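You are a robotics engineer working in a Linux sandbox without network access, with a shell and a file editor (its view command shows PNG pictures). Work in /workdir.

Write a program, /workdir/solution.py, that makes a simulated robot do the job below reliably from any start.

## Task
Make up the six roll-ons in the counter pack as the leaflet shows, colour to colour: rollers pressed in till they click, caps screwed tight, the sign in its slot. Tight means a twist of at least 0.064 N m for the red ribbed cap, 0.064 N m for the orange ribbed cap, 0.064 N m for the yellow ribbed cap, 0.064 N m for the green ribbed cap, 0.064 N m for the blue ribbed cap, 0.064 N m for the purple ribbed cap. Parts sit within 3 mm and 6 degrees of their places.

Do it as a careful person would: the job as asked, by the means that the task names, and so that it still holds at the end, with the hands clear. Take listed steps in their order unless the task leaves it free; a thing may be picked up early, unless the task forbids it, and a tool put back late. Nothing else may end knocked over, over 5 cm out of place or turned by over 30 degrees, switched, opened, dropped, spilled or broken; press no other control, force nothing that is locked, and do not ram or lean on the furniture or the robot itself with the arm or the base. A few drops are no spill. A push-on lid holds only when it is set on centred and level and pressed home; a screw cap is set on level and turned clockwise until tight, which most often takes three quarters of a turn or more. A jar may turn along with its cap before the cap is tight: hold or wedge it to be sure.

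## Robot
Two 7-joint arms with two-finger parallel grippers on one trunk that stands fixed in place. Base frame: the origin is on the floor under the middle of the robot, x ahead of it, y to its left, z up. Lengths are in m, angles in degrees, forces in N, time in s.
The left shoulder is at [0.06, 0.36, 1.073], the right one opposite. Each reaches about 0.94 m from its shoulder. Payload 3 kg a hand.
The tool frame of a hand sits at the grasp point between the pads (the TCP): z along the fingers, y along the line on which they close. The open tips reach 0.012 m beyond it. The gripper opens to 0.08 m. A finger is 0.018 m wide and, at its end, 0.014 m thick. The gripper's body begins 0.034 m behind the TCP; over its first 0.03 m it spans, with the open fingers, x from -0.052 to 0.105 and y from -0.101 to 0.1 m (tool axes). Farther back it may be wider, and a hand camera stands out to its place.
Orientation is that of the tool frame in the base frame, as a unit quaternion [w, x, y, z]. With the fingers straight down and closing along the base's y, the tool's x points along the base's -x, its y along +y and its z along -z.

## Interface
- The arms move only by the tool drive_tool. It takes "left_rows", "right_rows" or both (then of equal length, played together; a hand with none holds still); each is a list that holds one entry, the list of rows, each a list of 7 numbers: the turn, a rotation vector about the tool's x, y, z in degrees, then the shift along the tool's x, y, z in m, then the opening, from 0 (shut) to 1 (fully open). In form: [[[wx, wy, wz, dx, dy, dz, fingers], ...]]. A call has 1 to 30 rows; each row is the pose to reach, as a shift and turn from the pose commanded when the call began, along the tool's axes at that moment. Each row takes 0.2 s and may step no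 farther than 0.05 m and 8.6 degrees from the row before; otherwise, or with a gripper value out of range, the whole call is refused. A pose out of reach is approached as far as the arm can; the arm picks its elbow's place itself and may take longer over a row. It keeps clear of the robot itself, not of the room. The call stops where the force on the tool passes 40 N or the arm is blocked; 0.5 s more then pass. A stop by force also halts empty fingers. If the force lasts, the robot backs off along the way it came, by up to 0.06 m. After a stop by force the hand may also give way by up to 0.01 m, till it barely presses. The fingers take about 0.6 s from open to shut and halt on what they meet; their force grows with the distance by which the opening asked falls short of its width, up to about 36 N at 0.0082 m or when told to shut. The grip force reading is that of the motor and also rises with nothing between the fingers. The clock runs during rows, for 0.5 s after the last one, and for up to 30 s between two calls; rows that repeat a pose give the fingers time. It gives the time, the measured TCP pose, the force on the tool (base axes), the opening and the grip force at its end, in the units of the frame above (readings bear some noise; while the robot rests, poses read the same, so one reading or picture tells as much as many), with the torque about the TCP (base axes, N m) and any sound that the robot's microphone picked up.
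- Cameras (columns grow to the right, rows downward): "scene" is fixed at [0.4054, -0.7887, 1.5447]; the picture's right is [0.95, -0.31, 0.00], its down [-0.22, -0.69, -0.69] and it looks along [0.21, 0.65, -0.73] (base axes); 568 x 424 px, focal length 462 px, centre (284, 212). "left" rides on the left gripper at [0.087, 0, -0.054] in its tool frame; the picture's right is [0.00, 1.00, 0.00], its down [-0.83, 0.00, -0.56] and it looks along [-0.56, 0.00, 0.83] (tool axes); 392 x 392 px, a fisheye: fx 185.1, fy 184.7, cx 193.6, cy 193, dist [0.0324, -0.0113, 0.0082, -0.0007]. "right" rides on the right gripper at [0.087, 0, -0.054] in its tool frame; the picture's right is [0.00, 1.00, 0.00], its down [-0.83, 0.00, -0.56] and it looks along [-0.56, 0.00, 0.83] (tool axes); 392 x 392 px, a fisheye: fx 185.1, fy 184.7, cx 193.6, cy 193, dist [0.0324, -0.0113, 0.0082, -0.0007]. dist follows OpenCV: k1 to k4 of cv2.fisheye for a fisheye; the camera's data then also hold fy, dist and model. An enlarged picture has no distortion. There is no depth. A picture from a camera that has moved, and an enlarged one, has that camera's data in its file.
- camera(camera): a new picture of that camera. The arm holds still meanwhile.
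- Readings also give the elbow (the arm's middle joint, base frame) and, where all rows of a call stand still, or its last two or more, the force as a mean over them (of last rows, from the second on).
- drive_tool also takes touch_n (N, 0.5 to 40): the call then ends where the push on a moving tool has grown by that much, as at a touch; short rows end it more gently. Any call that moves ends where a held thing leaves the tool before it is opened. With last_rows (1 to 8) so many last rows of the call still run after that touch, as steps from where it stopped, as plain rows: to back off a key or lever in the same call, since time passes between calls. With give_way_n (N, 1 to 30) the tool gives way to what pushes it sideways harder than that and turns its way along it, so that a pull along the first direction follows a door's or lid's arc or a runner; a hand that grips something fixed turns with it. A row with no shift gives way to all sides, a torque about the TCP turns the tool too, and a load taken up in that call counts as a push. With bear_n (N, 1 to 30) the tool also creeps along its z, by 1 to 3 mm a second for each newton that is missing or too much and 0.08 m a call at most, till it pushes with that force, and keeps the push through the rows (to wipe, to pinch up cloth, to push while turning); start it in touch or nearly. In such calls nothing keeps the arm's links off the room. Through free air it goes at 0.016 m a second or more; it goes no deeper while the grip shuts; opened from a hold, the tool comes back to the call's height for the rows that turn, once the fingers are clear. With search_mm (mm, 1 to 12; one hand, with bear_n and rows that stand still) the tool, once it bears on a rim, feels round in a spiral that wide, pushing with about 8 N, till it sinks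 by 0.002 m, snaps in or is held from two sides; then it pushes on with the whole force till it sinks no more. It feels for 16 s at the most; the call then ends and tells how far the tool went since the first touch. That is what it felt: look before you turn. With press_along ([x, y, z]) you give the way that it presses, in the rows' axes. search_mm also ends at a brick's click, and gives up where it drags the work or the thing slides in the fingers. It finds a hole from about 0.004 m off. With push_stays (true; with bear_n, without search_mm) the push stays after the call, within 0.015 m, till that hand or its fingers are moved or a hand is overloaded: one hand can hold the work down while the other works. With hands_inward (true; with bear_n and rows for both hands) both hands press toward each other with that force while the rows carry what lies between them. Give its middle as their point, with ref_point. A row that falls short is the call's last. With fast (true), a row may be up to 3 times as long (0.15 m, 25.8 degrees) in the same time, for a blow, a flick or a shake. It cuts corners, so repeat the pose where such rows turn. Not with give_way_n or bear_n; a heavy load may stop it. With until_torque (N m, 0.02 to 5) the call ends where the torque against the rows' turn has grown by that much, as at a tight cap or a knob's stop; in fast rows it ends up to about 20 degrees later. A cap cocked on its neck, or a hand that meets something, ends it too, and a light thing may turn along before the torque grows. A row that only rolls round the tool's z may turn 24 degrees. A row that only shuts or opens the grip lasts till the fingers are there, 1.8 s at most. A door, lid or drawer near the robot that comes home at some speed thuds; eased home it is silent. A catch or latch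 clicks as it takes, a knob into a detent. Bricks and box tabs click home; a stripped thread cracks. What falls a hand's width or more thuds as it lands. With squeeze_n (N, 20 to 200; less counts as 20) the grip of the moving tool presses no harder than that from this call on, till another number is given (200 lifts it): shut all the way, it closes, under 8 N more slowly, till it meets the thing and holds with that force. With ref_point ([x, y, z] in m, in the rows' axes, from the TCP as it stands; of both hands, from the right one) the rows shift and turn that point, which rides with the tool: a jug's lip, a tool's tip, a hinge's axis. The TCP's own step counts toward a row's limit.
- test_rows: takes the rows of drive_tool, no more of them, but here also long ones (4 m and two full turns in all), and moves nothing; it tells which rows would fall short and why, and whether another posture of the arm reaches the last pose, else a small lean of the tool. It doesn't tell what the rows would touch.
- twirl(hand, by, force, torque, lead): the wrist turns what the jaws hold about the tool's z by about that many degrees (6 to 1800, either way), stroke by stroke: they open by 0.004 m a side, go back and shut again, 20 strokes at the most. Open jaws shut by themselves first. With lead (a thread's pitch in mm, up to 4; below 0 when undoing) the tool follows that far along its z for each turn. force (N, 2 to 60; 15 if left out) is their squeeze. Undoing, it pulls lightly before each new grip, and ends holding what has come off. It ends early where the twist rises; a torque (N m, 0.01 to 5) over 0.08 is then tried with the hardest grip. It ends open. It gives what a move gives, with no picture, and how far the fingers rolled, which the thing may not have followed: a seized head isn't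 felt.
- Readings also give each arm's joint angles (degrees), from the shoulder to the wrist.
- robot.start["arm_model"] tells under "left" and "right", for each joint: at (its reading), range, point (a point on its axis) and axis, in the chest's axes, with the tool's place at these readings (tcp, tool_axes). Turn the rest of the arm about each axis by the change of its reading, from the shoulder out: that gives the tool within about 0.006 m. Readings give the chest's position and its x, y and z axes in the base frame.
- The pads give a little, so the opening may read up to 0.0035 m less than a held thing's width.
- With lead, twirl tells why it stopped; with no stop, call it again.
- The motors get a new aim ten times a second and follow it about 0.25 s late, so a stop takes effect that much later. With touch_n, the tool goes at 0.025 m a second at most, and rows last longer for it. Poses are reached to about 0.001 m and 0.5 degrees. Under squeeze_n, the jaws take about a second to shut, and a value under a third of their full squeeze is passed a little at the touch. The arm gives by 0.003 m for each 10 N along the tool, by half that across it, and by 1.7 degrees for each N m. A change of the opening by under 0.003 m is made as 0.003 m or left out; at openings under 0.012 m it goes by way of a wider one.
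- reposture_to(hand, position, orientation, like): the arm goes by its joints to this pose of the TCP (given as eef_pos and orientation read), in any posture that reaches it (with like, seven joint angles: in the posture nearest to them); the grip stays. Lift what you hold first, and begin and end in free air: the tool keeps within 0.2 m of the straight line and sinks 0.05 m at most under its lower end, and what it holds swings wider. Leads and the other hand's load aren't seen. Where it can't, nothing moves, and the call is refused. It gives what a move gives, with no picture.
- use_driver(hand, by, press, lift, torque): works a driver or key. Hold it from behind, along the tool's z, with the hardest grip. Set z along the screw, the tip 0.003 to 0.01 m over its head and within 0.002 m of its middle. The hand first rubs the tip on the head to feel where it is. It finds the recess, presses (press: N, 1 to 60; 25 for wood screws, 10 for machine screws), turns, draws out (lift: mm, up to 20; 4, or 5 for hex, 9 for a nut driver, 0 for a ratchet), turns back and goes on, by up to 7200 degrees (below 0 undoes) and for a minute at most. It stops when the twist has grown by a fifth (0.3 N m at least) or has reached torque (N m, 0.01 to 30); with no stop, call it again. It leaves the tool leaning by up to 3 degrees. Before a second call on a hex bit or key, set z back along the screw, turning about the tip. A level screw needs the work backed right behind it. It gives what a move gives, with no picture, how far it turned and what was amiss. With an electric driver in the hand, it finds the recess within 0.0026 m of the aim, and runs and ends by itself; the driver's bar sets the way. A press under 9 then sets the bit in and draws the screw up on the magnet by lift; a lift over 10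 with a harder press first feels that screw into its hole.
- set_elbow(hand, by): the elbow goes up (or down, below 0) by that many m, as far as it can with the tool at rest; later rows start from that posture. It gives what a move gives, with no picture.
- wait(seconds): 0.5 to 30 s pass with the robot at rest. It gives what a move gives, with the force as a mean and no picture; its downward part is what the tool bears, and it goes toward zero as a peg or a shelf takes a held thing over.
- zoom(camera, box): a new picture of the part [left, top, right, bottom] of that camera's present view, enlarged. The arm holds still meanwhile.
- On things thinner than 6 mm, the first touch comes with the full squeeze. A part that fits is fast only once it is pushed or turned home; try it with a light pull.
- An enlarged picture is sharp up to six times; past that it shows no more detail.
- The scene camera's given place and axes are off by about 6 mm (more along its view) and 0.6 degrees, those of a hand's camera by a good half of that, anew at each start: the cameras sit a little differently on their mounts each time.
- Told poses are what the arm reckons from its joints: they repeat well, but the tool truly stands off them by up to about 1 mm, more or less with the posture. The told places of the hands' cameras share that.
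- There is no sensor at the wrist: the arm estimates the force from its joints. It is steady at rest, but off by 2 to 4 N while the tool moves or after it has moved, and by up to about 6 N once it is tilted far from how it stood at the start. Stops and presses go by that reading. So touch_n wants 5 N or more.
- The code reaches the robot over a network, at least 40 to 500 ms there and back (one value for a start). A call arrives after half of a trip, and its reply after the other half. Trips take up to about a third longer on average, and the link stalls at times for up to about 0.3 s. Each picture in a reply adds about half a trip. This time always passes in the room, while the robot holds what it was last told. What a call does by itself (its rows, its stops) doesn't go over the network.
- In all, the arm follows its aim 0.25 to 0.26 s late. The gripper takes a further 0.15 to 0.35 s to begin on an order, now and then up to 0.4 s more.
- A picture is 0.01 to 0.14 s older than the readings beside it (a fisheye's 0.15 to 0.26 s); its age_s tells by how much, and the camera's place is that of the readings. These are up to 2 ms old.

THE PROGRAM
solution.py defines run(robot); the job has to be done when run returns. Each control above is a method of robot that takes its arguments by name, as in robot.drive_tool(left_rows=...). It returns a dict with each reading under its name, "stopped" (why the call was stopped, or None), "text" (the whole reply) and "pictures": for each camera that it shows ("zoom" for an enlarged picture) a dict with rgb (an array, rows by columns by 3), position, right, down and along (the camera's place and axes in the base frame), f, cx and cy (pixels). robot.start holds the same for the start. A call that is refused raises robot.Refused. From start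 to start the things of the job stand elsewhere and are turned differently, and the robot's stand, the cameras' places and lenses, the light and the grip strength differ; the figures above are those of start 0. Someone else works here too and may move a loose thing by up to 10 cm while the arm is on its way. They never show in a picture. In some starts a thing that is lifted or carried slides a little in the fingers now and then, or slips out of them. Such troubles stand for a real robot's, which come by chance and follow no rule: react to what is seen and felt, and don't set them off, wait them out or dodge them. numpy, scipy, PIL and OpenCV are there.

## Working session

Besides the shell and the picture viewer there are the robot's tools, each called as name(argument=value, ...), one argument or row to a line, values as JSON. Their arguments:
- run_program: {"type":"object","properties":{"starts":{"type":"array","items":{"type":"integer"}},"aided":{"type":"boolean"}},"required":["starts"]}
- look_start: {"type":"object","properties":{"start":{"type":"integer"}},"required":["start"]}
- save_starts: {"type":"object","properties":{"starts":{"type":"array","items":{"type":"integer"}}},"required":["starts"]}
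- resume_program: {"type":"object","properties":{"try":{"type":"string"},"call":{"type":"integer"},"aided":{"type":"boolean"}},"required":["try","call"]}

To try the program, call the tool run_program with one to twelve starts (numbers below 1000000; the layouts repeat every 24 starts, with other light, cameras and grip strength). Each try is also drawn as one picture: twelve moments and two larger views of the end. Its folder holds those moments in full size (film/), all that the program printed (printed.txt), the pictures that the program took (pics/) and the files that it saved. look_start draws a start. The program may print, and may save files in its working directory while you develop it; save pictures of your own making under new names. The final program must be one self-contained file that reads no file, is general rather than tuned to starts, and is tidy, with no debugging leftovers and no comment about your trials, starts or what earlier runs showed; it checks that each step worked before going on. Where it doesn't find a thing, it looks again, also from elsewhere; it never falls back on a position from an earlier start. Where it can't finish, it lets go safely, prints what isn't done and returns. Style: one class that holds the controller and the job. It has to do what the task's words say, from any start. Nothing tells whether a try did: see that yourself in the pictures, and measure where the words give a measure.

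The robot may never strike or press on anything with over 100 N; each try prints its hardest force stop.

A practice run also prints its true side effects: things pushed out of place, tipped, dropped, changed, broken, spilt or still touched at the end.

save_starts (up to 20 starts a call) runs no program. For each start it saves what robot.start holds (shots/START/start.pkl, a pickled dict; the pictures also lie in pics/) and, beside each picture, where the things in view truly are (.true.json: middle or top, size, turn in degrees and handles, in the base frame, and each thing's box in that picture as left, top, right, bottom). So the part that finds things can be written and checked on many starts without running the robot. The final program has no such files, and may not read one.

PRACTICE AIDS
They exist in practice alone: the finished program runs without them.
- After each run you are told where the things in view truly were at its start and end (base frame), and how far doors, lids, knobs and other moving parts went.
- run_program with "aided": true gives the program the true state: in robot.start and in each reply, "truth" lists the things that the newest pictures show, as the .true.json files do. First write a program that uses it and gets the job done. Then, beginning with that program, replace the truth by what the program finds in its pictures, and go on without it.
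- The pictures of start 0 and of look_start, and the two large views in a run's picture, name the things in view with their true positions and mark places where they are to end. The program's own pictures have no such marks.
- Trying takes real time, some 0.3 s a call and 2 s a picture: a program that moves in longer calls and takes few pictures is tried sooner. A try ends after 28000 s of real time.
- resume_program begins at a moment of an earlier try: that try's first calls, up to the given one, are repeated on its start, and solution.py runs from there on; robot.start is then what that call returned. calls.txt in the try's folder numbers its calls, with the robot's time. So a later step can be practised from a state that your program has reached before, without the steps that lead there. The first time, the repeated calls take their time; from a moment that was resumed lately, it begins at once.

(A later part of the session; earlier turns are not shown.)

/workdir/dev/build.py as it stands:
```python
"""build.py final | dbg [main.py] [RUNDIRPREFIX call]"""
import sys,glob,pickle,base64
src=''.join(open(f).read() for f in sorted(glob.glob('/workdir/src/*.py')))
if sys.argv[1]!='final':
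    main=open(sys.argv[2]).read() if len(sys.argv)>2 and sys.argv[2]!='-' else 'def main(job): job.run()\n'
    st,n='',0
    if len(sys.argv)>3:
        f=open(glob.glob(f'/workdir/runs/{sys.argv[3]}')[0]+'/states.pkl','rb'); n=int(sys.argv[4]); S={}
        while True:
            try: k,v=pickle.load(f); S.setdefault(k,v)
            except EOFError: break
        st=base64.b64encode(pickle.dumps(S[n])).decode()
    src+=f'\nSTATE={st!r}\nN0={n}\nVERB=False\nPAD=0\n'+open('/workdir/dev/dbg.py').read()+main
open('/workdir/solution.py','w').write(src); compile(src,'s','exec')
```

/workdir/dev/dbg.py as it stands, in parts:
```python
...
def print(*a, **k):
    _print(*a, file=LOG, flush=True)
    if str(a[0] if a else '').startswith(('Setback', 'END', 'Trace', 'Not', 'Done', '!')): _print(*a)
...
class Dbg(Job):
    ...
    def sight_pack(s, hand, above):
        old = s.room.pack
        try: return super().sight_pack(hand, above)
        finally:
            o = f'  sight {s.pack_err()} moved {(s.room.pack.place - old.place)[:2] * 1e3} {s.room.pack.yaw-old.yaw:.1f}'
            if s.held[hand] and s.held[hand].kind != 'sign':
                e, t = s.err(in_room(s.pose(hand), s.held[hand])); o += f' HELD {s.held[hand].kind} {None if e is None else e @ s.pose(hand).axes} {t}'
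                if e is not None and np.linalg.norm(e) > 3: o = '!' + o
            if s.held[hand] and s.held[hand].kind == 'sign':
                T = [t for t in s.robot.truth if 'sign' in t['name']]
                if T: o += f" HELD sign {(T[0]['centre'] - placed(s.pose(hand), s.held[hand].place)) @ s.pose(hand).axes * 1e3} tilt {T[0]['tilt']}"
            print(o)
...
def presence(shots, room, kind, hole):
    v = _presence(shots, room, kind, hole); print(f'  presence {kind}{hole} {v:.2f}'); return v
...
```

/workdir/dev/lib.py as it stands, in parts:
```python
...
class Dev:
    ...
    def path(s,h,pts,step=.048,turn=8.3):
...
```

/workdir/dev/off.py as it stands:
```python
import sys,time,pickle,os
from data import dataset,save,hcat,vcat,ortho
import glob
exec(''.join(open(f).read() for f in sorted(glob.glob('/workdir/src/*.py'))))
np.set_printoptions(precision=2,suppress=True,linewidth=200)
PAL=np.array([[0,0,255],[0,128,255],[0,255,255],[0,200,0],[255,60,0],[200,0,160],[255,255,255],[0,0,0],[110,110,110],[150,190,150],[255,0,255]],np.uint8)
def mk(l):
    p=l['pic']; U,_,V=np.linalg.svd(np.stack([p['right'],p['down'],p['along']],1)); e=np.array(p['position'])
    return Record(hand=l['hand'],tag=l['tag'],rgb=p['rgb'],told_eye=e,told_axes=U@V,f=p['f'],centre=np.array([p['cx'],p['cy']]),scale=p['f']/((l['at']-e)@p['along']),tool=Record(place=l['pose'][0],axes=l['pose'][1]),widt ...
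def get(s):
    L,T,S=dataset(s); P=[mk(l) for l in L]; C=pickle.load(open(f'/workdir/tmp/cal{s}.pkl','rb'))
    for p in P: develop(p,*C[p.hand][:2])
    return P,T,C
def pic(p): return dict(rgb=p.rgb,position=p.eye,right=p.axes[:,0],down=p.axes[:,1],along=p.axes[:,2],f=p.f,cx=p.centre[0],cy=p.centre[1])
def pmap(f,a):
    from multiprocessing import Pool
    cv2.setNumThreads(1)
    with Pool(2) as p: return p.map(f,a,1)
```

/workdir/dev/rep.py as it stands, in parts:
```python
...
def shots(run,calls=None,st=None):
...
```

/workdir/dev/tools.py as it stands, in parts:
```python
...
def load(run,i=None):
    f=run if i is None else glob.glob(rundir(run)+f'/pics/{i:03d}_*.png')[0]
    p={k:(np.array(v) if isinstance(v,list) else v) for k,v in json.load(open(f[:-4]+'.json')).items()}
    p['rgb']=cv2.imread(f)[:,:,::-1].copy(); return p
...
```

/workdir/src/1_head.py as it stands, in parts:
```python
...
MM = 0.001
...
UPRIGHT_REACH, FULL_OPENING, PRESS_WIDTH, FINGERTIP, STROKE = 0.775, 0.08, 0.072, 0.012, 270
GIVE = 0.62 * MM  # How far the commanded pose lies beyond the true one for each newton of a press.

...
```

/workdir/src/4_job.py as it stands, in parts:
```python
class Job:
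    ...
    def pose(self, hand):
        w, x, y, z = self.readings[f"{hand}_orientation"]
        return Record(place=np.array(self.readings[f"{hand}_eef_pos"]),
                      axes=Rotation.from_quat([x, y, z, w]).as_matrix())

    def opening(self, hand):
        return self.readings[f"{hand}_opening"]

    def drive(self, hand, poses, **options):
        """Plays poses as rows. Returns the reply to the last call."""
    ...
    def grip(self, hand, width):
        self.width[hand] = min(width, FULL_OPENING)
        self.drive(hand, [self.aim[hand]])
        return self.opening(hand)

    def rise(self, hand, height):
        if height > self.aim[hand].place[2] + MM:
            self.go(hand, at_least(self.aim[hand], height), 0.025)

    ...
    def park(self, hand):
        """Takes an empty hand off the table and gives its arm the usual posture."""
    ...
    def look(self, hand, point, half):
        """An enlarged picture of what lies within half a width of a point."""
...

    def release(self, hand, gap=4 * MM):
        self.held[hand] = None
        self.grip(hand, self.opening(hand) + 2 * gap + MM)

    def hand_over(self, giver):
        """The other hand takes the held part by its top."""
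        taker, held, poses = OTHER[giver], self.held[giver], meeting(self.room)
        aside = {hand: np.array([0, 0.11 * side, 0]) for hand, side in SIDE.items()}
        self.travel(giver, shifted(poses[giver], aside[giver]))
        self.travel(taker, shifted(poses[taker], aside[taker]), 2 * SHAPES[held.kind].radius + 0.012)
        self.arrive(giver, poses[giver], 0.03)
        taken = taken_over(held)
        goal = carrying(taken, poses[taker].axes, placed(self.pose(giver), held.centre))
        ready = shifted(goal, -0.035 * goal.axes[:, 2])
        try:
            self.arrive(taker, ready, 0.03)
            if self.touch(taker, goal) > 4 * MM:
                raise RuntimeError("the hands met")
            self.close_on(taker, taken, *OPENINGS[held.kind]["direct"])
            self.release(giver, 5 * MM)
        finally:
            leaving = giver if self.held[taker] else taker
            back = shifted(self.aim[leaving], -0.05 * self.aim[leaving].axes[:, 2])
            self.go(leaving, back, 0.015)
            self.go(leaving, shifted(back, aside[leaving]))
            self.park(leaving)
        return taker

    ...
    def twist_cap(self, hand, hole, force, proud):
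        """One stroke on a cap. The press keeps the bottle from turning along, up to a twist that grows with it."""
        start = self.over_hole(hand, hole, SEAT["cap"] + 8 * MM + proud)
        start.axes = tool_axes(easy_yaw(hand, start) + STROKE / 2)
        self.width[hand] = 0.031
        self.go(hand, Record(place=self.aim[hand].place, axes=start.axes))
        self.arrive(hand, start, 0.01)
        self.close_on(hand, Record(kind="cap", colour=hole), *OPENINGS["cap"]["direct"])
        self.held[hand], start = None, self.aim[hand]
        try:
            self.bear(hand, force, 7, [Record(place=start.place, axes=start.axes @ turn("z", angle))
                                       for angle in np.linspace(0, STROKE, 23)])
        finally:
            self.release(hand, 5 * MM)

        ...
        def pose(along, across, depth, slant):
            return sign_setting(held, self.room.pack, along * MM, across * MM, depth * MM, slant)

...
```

resume_program(
  try="028_start4",
  call=813,
  aided=true,
)

```text
start 4: the program ran to its end; ended at 3186 s after 569 calls; force stops 0; side effects: none; picture: runs/036_start4/film.png
truly, at the start (base frame, m): counter pack middle [0.79, 0.04, 0.755], turned 71.0 degrees; red slim bottle middle [0.768, 0.399, 0.778], turned 54.0 degrees; orange slim bottle middle [0.64, 0.255, 0.778], turned -142.0 degrees; yellow slim bottle middle [0.807, 0.271, 0.778], turned 71.0 degrees; green slim bottle middle [0.657, 0.553, 0.75], turned -174.0 degrees; blue slim bottle middle [0.62, 0.377, 0.778], turned 84.0 degrees; purple slim bottle middle [0.544, 0.336, 0.772], turned 176.0 degrees; black sign middle [0.813, 0.376, 0.805], turned -88.0 degrees; roller plug middle [0.607, -0.11, 0.753], turned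 28.0 degrees; red ribbed cap middle [0.861, -0.142, 0.75], turned -15.0 degrees; roller plug middle [0.731, -0.268, 0.753], turned -2.0 degrees; orange ribbed cap middle [0.651, -0.336, 0.757], turned 52.0 degrees; roller plug middle [0.654, -0.168, 0.753], turned -17.0 degrees; yellow ribbed cap middle [0.762, -0.186, 0.757], turned -67.0 degrees; roller plug middle [0.543, -0.266, 0.747], turned 174.0 degrees; green ribbed cap middle [0.596, -0.163, 0.757], turned -117.0 degrees
truly, at the end (base frame, m): counter pack middle [0.643, 0.036, 0.755], turned 70.0 degrees; red slim bottle middle [0.609, -0.017, 0.778], turned -139.0 degrees; orange slim bottle middle [0.629, 0.041, 0.778], turned 79.0 degrees; yellow slim bottle middle [0.702, 0.158, 0.75], turned 55.0 degrees; green slim bottle middle [0.655, -0.035, 0.778], turned 177.0 degrees; blue slim bottle middle [0.676, 0.024, 0.778], turned -65.0 degrees; purple slim bottle middle [0.698, 0.082, 0.778], turned 68.0 degrees; black sign middle [0.596, 0.052, 0.807], turned 70.0 degrees; red ribbed cap middle [0.609, -0.017, 0.814], turned -49.0 degrees; orange ribbed cap middle [0.629, 0.041, 0.814], turned 17.0 degrees; yellow ribbed cap middle [0.672, 0.178, 0.75], turned -124.0 degrees; green ribbed cap middle [0.655, -0.035, 0.814], turned -47.0 degrees; blue ribbed cap middle [0.676, 0.024, 0.814], turned -13.0 degrees; purple ribbed cap middle [0.698, 0.082, 0.814], turned 23.0 degrees; roll-on parts board middle [0.715, 0.373, 0.754], turned -88.0 degrees
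! undone ['yellow bottle', 'yellow plug', 'yellow cap']
END 1382 calls t 3185.9 cpu 24 done 15 fast 10 sign True
```

```bash
cd /workdir; cut -c1-170 runs/036_start4/log.txt | grep -n "" | grep -A22 "put_in left 2" ; cut -c1-170 runs/036_start4/log.txt | grep -n "heard\|presence"; cut -c1-200 runs/036_start4/log.txt | grep -A22 take_sign
```

```text
64:*[1054 t2407 c7 q40,-1] put_in left 2
65:  sight pack err [0.9 0.8] -0.1 moved [-1.5  0.6] 0.1 HELD cap [-1.2  0.3  0.6] tilt 0 (est 0)
66:  touch [1060] short 9.2 z 836.2 F[-0.1  1.5  1. ]
67:*[1062 t2427 c7 q-4,-1] secure cap 2
68:  sight pack err [0.9 0.8] -0.1 moved [0.1 0. ] -0.0
69:  grip 20.1 F[ 1.8  1.9 -1.2]
70:  bear [1071] 12  at [650.1  97.1 826.3] F[1.3 0.8 0.2] op 20.1
71:  grip 20.1 F[ 1.3  1.7 -1. ]
72:  bear [1080] 12  at [650.6  96.8 825.4] F[-0.3  2.3  0.5] op 20.1
73:  grip 20.1 F[2.1 3.2 0.3]
74:  bear [1087] 12  at [650.   97.1 822.8] F[ 1.1  1.1 -1.5] op 20.1
75:  touch [1094] short 5.9 z 840.4 F[-0.8  2.1  1.2]
76:  grip 20.1 F[2.5 2.5 0.8]
77:  bear [1103] 30  at [650.2  97.2 821.2] F[ 1.5  0.7 -1.7] op 19.8
78:*[1105 t2545 c7 q46,-1] advance cap
79:  INSP cap q0.91 vote 0.12 err None no truth
80:[1112 t2565 c8 q-1,-12] pick right hand over m0.3 cap5 [ 810.  -282.6  756.5] yaw-108 lean10
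81:  touch [1118] short 0.9 z 765.4 F[-1.6 -1.8  0.9]
82:  grip 19.8 F[-0.8 -1.4  0.5]
83:*[1120 t2581 c8 q-1,-1] hand_over right
84:  touch [1129] short 0.6 z 870.0 F[-0.5 -0.4 -0.5]
85:  grip 19.8 F[-2.9  0.3 -2.3]
86:*[1136 t2626 c9 q17,-0] put_in left 5
141:  presence bottle5 1.00
142:  presence bottle4 0.97
143:  presence bottle1 1.00
144:  presence bottle3 0.83
145:  presence bottle0 0.90
146:  presence bottle2 0.03
147:  presence cap3 0.85
148:  presence cap1 1.00
149:  presence cap4 1.00
150:  presence cap2 0.09
151:  presence cap5 1.00
152:  presence cap0 0.93
*[1289 t3018 c14 q41,20] take_sign
  touch [1299] short 0.6 z 849.2 F[0.5 2.3 0.3]
  grip 2.7 F[ 0.6  3.  -0.4]
*[1301 t3054 c15 q-11,20] slot_sign
  sight pack err [ 0.2 -0.1] -0.2 moved [-0.2  1. ] -0.5 HELD sign [ 0.8  0.8 -0.4] tilt 0
  touch [1309] short 0.4 z 869.6 F[-0.4  3.1  0.6]
  touch [1311] short 0.6 z 867.8 F[0.7 3.9 1.3]
  touch [1312] short 0.5 z 865.7 F[1.3 3.9 0.6]
  touch [1313] short 0.5 z 864.0 F[2.1 2.9 0.6]
  touch [1314] short 0.7 z 862.5 F[ 0.1  2.4 -1.8]
  touch [1315] short 3.8 z 850.8 F[0.  2.1 0.4]
[1317 t3087 c16 q30,20] survey
  presence bottle5 1.00
  presence bottle4 0.97
  presence bottle1 1.00
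  presence bottle3 0.83
  presence bottle0 0.90
  presence bottle2 0.03
  presence cap3 0.85
  presence cap1 1.00
  presence cap4 1.00
  presence cap2 0.09
  presence cap5 1.00
```

```bash
cd /workdir/dev; export OMP_NUM_THREADS=1 OPENBLAS_NUM_THREADS=1; cat > /tmp/t.py <<'E'
import sys; sys.path.insert(0,'/workdir/dev')
import pickle,glob
f=open(glob.glob('/workdir/runs/036*')[0]+'/shots.pkl','rb'); last=None
while True:
    try: n,d,m,w,T=pickle.load(f)
    except EOFError: break
    y=[(t['centre'],t['tilt']) for t in T if t['name']=='yellow slim bottle']
    if y and n>1050 and n<1325: print(n,d['hand'],y)
E
python3 /tmp/t.py; sed -n 86,140p ../runs/036_start4/log.txt | cut -c1-130 | grep -v "grip\|bear"
```

```text
1056 left [([0.651, 0.098, 0.778], 0)]
1064 left [([0.651, 0.098, 0.778], 0)]
1110 right [([0.702, 0.158, 0.75], 90)]
1112 right [([0.702, 0.158, 0.75], 90)]
1117 right [([0.702, 0.158, 0.75], 90)]
1138 left [([0.702, 0.158, 0.75], 90)]
1146 left [([0.702, 0.158, 0.75], 90)]
1193 right [([0.702, 0.158, 0.75], 90)]
1195 right [([0.702, 0.158, 0.75], 90)]
1200 right [([0.702, 0.158, 0.75], 90)]
1211 right [([0.702, 0.158, 0.75], 90)]
1213 right [([0.702, 0.158, 0.75], 90)]
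1218 right [([0.702, 0.158, 0.75], 90)]
1238 left [([0.702, 0.158, 0.75], 90)]
1246 left [([0.702, 0.158, 0.75], 90)]
1292 left [([0.702, 0.158, 0.75], 90)]
1294 left [([0.702, 0.158, 0.75], 90)]
1305 left [([0.702, 0.158, 0.75], 90)]
1320 left [([0.702, 0.158, 0.75], 90)]
1321 left [([0.702, 0.158, 0.75], 90)]
1322 left [([0.702, 0.158, 0.75], 90)]
1323 left [([0.702, 0.158, 0.75], 90)]
1324 left [([0.702, 0.158, 0.75], 90)]
*[1136 t2626 c9 q17,-0] put_in left 5
  sight pack err [0.1 0.5] -0.4 moved [-0.2  0.3] 0.3 HELD cap None no truth
  touch [1142] short 6.6 z 833.6 F[2.6 2.5 0.8]
*[1144 t2645 c9 q-23,-0] secure cap 5
  sight pack err [0.7 0.7] -0.3 moved [ 0.4 -0.2] -0.1
  touch [1177] short 6.2 z 840.6 F[-0.2  2.9  0.2]
*[1188 t2764 c10 q38,-0] advance cap
  INSP cap q0.92 vote 0.13 err [-0.4 -0.4 -0.5] tilt 90 (est 90)
[1195 t2785 c11 q-1,17] pick right fetch m-1.9 cap0 [ 861.4 -141.6  750.5] yaw105 lean30
  touch [1201] short 0.2 z 757.0 F[-2.3 -1.7  0.2]
[1203 t2801 c11 q-1,2] set_down right
  touch [1207] short 0.4 z 759.9 F[-3.2  0.3  2.8]
*[1209 t2816 c12 q-1,-11] advance cap
  INSP cap q0.97 vote 0.13 err [-0.6  0.2 -0.5] tilt 90 (est 90)
[1213 t2826 c13 q-1,10] pick right hand over m1.0 cap0 [ 780.6 -159.2  756.5] yaw31 lean0
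  touch [1219] short 0.4 z 759.6 F[-2.3 -0.4  1.5]
*[1221 t2842 c13 q-1,1] hand_over right
  touch [1230] short 0.6 z 873.9 F[ 0.1  1.2 -2.7]
*[1236 t2877 c13 q17,20] put_in left 0
  sight pack err [ 0.4 -0. ] 0.5 moved [0.3 0.7] 0.2 HELD cap [-0.9  0.3  1.2] tilt 0 (est 0)
  touch [1242] short 9.8 z 836.8 F[0.3 2.  1.5]
*[1244 t2897 c14 q-22,20] secure cap 0
  sight pack err [-0.  -0.1] 0.3 moved [0.4 0.1] 0.2
  touch [1278] short 6.0 z 840.5 F[ 0.9  2.3 -1.9]
*[1289 t3018 c14 q41,20] take_sign
  touch [1299] short 0.6 z 849.2 F[0.5 2.3 0.3]
*[1301 t3054 c15 q-11,20] slot_sign
  sight pack err [ 0.2 -0.1] -0.2 moved [-0.2  1. ] -0.5 HELD sign [ 0.8  0.8 -0.4] tilt 0
  touch [1309] short 0.4 z 869.6 F[-0.4  3.1  0.6]
  touch [1311] short 0.6 z 867.8 F[0.7 3.9 1.3]
  touch [1312] short 0.5 z 865.7 F[1.3 3.9 0.6]
  touch [1313] short 0.5 z 864.0 F[2.1 2.9 0.6]
  touch [1314] short 0.7 z 862.5 F[ 0.1  2.4 -1.8]
  touch [1315] short 3.8 z 850.8 F[0.  2.1 0.4]
[1317 t3087 c16 q30,20] survey
```

```bash
cd /workdir; sed -n 1100,1110p runs/036_start4/calls.txt; cat > dev/m4.py <<'E'
def main(job):
    r=job.robot; h='left'
    def show(tag):
        t=r.last; p=r.camera(camera='scene')
        print('!',tag,t['left_eef_pos'],'op',t['left_opening'],t['left_force'],t['stopped'],[(t['centre'],t['tilt']) for t in r.truth if t['name']=='yellow slim bottle'])
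    job.readings.update(r.wait(seconds=.5)); job.aim[h]=job.pose(h); job.width[h]=0; job.held[h]=None; show('start')
    job.release(h,5*MM); show('release')
    job.rise(h,.8685); show('rise')
    job.rise(h,.97); show('rise')
    job.park(h); show('park')
E
python3 dev/build.py dbg dev/m4.py '036*' 1062
```

```text
1100 2532.2 s drive_tool
1101 2533.6 s drive_tool
1102 2540.5 s drive_tool
1103 2542.3 s drive_tool
1104 2543.6 s drive_tool
1105 2545.1 s drive_tool
1106 2547.2 s drive_tool
1107 2552.1 s drive_tool
1108 2554.4 s reposture_to
1109 2559.0 s drive_tool
1110 2559.5 s zoom
```

resume_program(
  try="036_start4",
  call=1103,
  aided=true,
)

```text
start 4: the program ran to its end; ended at 2559 s after 11 calls; force stops 0; side effects: none; picture: runs/037_start4/film.png
truly, at the start (base frame, m): counter pack middle [0.79, 0.04, 0.755], turned 71.0 degrees; red slim bottle middle [0.768, 0.399, 0.778], turned 54.0 degrees; orange slim bottle middle [0.64, 0.255, 0.778], turned -142.0 degrees; yellow slim bottle middle [0.807, 0.271, 0.778], turned 71.0 degrees; green slim bottle middle [0.657, 0.553, 0.75], turned -174.0 degrees; blue slim bottle middle [0.62, 0.377, 0.778], turned 84.0 degrees; purple slim bottle middle [0.544, 0.336, 0.772], turned 176.0 degrees; black sign middle [0.813, 0.376, 0.805], turned -88.0 degrees; roller plug middle [0.607, -0.11, 0.753], turned 28.0 degrees; red ribbed cap middle [0.861, -0.142, 0.75], turned -15.0 degrees; roller plug middle [0.731, -0.268, 0.753], turned -2.0 degrees; orange ribbed cap middle [0.651, -0.336, 0.757], turned 52.0 degrees; roller plug middle [0.654, -0.168, 0.753], turned -17.0 degrees; yellow ribbed cap middle [0.762, -0.186, 0.757], turned -67.0 degrees; roller plug middle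 [0.543, -0.266, 0.747], turned 174.0 degrees; green ribbed cap middle [0.596, -0.163, 0.757], turned -117.0 degrees
truly, at the end (base frame, m): counter pack middle [0.642, 0.035, 0.755], turned 70.0 degrees; red slim bottle middle [0.609, -0.019, 0.778], turned -136.0 degrees; orange slim bottle middle [0.629, 0.04, 0.778], turned 80.0 degrees; yellow slim bottle middle [0.763, 0.172, 0.75], turned 37.0 degrees; green slim bottle middle [0.655, -0.036, 0.778], turned 177.0 degrees; blue slim bottle middle [0.676, 0.023, 0.778], turned -65.0 degrees; purple slim bottle middle [0.698, 0.081, 0.778], turned 57.0 degrees; black sign middle [0.813, 0.376, 0.805], turned -88.0 degrees; roller plug middle [0.629, 0.04, 0.813], turned 25.0 degrees; red ribbed cap middle [0.861, -0.142, 0.75], turned -15.0 degrees; roller plug middle [0.698, 0.081, 0.813], turned 130.0 degrees; orange ribbed cap middle [0.629, 0.04, 0.814], turned 17.0 degrees; roller plug middle [0.742, 0.199, 0.75], turned -143.0 degrees; yellow ribbed cap middle [0.741, 0.201, 0.75], turned -143.0 degrees; roller plug middle [0.609, -0.019, 0.813], turned 4.0 degrees; green ribbed cap middle [0.655, -0.036, 0.814], turned -47.0 degrees
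! start [0.6502, 0.0971, 0.821] op 0.0198 [1.6, 0.8, -1.7] None [([0.651, 0.098, 0.78], 1)]
! release [0.6502, 0.0974, 0.8209] op 0.0308 [1.9, 1.8, -1.4] None [([0.65, 0.096, 0.781], 5)]
! rise [0.6506, 0.098, 0.8686] op 0.0308 [1.0, 2.0, -1.0] None [([0.661, 0.129, 0.78], 95)]
! rise [0.6498, 0.0972, 0.9707] op 0.0308 [0.2, 2.1, -2.0] None [([0.763, 0.172, 0.75], 90)]
! park [0.4505, 0.4502, 1.0797] op 0.0308 [2.5, 1.4, 0.2] None [([0.763, 0.172, 0.75], 90)]
END 1073 calls t 2557.9 cpu 1 done 16 fast 9 sign False
```

```bash
cd /workdir; cat > dev/m4.py <<'E'
def main(job):
    r=job.robot; h='left'
    def show(tag):
        job.readings.update(r.wait(seconds=.5)); t=r.last; p=job.look(h,job.pose(h).place-[0,0,.012],.04)
        print('!',tag,t['left_eef_pos'],'op',t['left_opening'],t['left_force'],t['stopped'],[(t['centre'],t['tilt']) for t in r.truth if 'yellow' in t['name']])
    job.readings.update(r.wait(seconds=.5)); job.aim[h]=job.pose(h); job.width[h]=0; job.held[h]=None; show('start')
    job.release(h,5*MM); show('release'); show('later')
    job.grip(h,.04); show('wider')
    job.rise(h,.83); show('rise')
    job.rise(h,.84); show('rise')
E
python3 dev/build.py dbg dev/m4.py '036*' 1062
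```

```text
(no output)
```

resume_program(
  try="036_start4",
  call=1103,
  aided=true,
)

```text
start 4: the program ran to its end; ended at 2560 s after 17 calls; force stops 0; side effects: none; picture: runs/038_start4/film.png
truly, at the start (base frame, m): counter pack middle [0.79, 0.04, 0.755], turned 71.0 degrees; red slim bottle middle [0.768, 0.399, 0.778], turned 54.0 degrees; orange slim bottle middle [0.64, 0.255, 0.778], turned -142.0 degrees; yellow slim bottle middle [0.807, 0.271, 0.778], turned 71.0 degrees; green slim bottle middle [0.657, 0.553, 0.75], turned -174.0 degrees; blue slim bottle middle [0.62, 0.377, 0.778], turned 84.0 degrees; purple slim bottle middle [0.544, 0.336, 0.772], turned 176.0 degrees; black sign middle [0.813, 0.376, 0.805], turned -88.0 degrees; roller plug middle [0.607, -0.11, 0.753], turned 28.0 degrees; red ribbed cap middle [0.861, -0.142, 0.75], turned -15.0 degrees; roller plug middle [0.731, -0.268, 0.753], turned -2.0 degrees; orange ribbed cap middle [0.651, -0.336, 0.757], turned 52.0 degrees; roller plug middle [0.654, -0.168, 0.753], turned -17.0 degrees; yellow ribbed cap middle [0.762, -0.186, 0.757], turned -67.0 degrees; roller plug middle [0.543, -0.266, 0.747], turned 174.0 degrees; green ribbed cap middle [0.596, -0.163, 0.757], turned -117.0 degrees
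truly, at the end (base frame, m): counter pack middle [0.643, 0.035, 0.755], turned 70.0 degrees; red slim bottle middle [0.609, -0.019, 0.778], turned -136.0 degrees; orange slim bottle middle [0.629, 0.04, 0.778], turned 79.0 degrees; yellow slim bottle middle [0.65, 0.098, 0.778], turned -142.0 degrees; green slim bottle middle [0.655, -0.035, 0.778], turned 177.0 degrees; blue slim bottle middle [0.676, 0.023, 0.778], turned -65.0 degrees; purple slim bottle middle [0.698, 0.081, 0.778], turned 57.0 degrees; black sign middle [0.813, 0.376, 0.805], turned -88.0 degrees; red ribbed cap middle [0.861, -0.142, 0.75], turned -15.0 degrees; roller plug middle [0.698, 0.081, 0.813], turned 130.0 degrees; orange ribbed cap middle [0.629, 0.04, 0.814], turned 17.0 degrees; yellow ribbed cap middle [0.65, 0.098, 0.814], turned 49.0 degrees; roller plug middle [0.609, -0.019, 0.813], turned 4.0 degrees; green ribbed cap middle [0.655, -0.035, 0.814], turned -47.0 degrees; blue ribbed cap middle [0.676, 0.023, 0.814], turned -12.0 degrees; purple ribbed cap middle [0.81, -0.283, 0.757], turned -147.0 degrees
! start [0.6502, 0.0971, 0.821] op 0.0198 [1.5, 0.7, -1.7] None [([0.651, 0.098, 0.78], 1), ([0.651, 0.097, 0.816], 1)]
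! release [0.6501, 0.0973, 0.821] op 0.0308 [1.8, 2.2, -1.9] None [([0.65, 0.096, 0.781], 5), ([0.649, 0.093, 0.817], 5)]
! later [0.6501, 0.0969, 0.8211] op 0.0308 [1.9, 0.8, -1.6] None [([0.65, 0.098, 0.778], 0), ([0.65, 0.098, 0.814], 0)]
! wider [0.6502, 0.0971, 0.821] op 0.0399 [1.7, 0.9, -1.5] None [([0.65, 0.098, 0.778], 0), ([0.65, 0.098, 0.814], 0)]
! rise [0.6502, 0.0972, 0.8304] op 0.0399 [1.4, 1.1, -0.4] None [([0.65, 0.098, 0.778], 0), ([0.65, 0.098, 0.814], 0)]
! rise [0.6502, 0.0973, 0.8405] op 0.0399 [1.2, 0.8, -1.8] None [([0.65, 0.098, 0.778], 0), ([0.65, 0.098, 0.814], 0)]
END 1079 calls t 2559.6 cpu 1 done 16 fast 9 sign False
```

```bash
cd /workdir/dev; cat > /tmp/t.py <<'E'
import sys; sys.path.insert(0,'/workdir/dev')
from rep import *
P=shots('038'); show(P,size=400,cols=3,labels=False)
E
python3 /tmp/t.py
```

```text
(no output)
```

View /workdir/tmp/a.png

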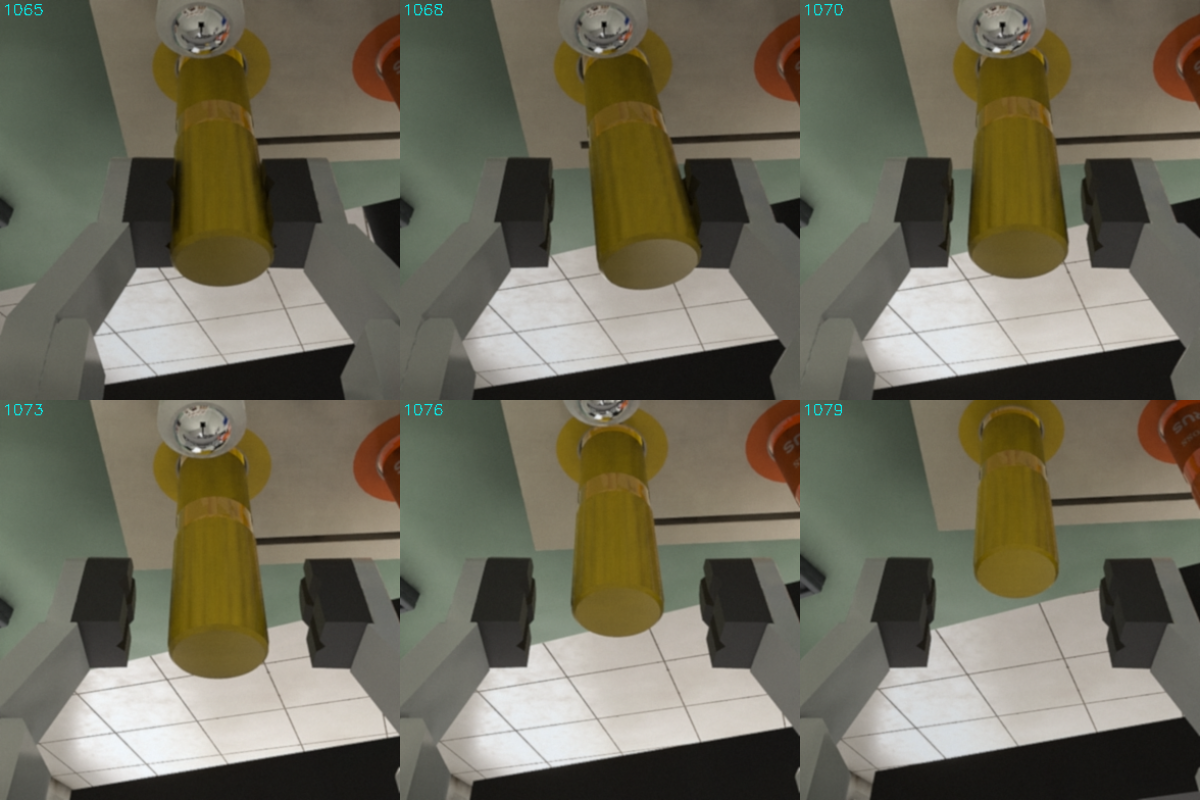

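```bash
cd /workdir
cat > dev/ed.py <<'E'
H,F,P,J=[f'/workdir/src/{n}.py' for n in ('1_head','2_find','3_plan','4_job')]; D='/workdir/dev/dbg.py'
def sub(path, old, new):
    s=open(path).read(); assert s.count(old)==1, (s.count(old), path, old[:70])
    open(path,'w').write(s.replace(old,new))
def cut(path,a,b,new):
    s=open(path).read(); assert s.count(a)==1,(s.count(a),a); i=s.index(a); j=s.index(b,i+1) if b else len(s); open(path,'w').write(s[:i]+new+s[j:])
E
python3 - <<'E'
import sys; sys.path.insert(0,'/workdir/dev')
from ed import *
sub(H,'GIVE = 0.62 * MM','GIVE = 0.52 * MM')
cut(J,'    def release(','    def hand_over(','''    def release(self, hand, gap=4 * MM):
        """Opens the fingers by a gap on each side and lets the thing come to rest between them."""
        self.held[hand] = None
        self.grip(hand, self.opening(hand) + 2 * gap + MM)
        self.drive(hand, [self.aim[hand]] * 7)

''')
sub(J,'''        finally:
            self.release(hand, 5 * MM)
''','''        finally:
            self.release(hand, 8 * MM)
''')
sub(J,'self.width[hand] = 0.031','self.width[hand] = 0.037')
E
python3 dev/build.py dbg
```

```text
(no output)
```

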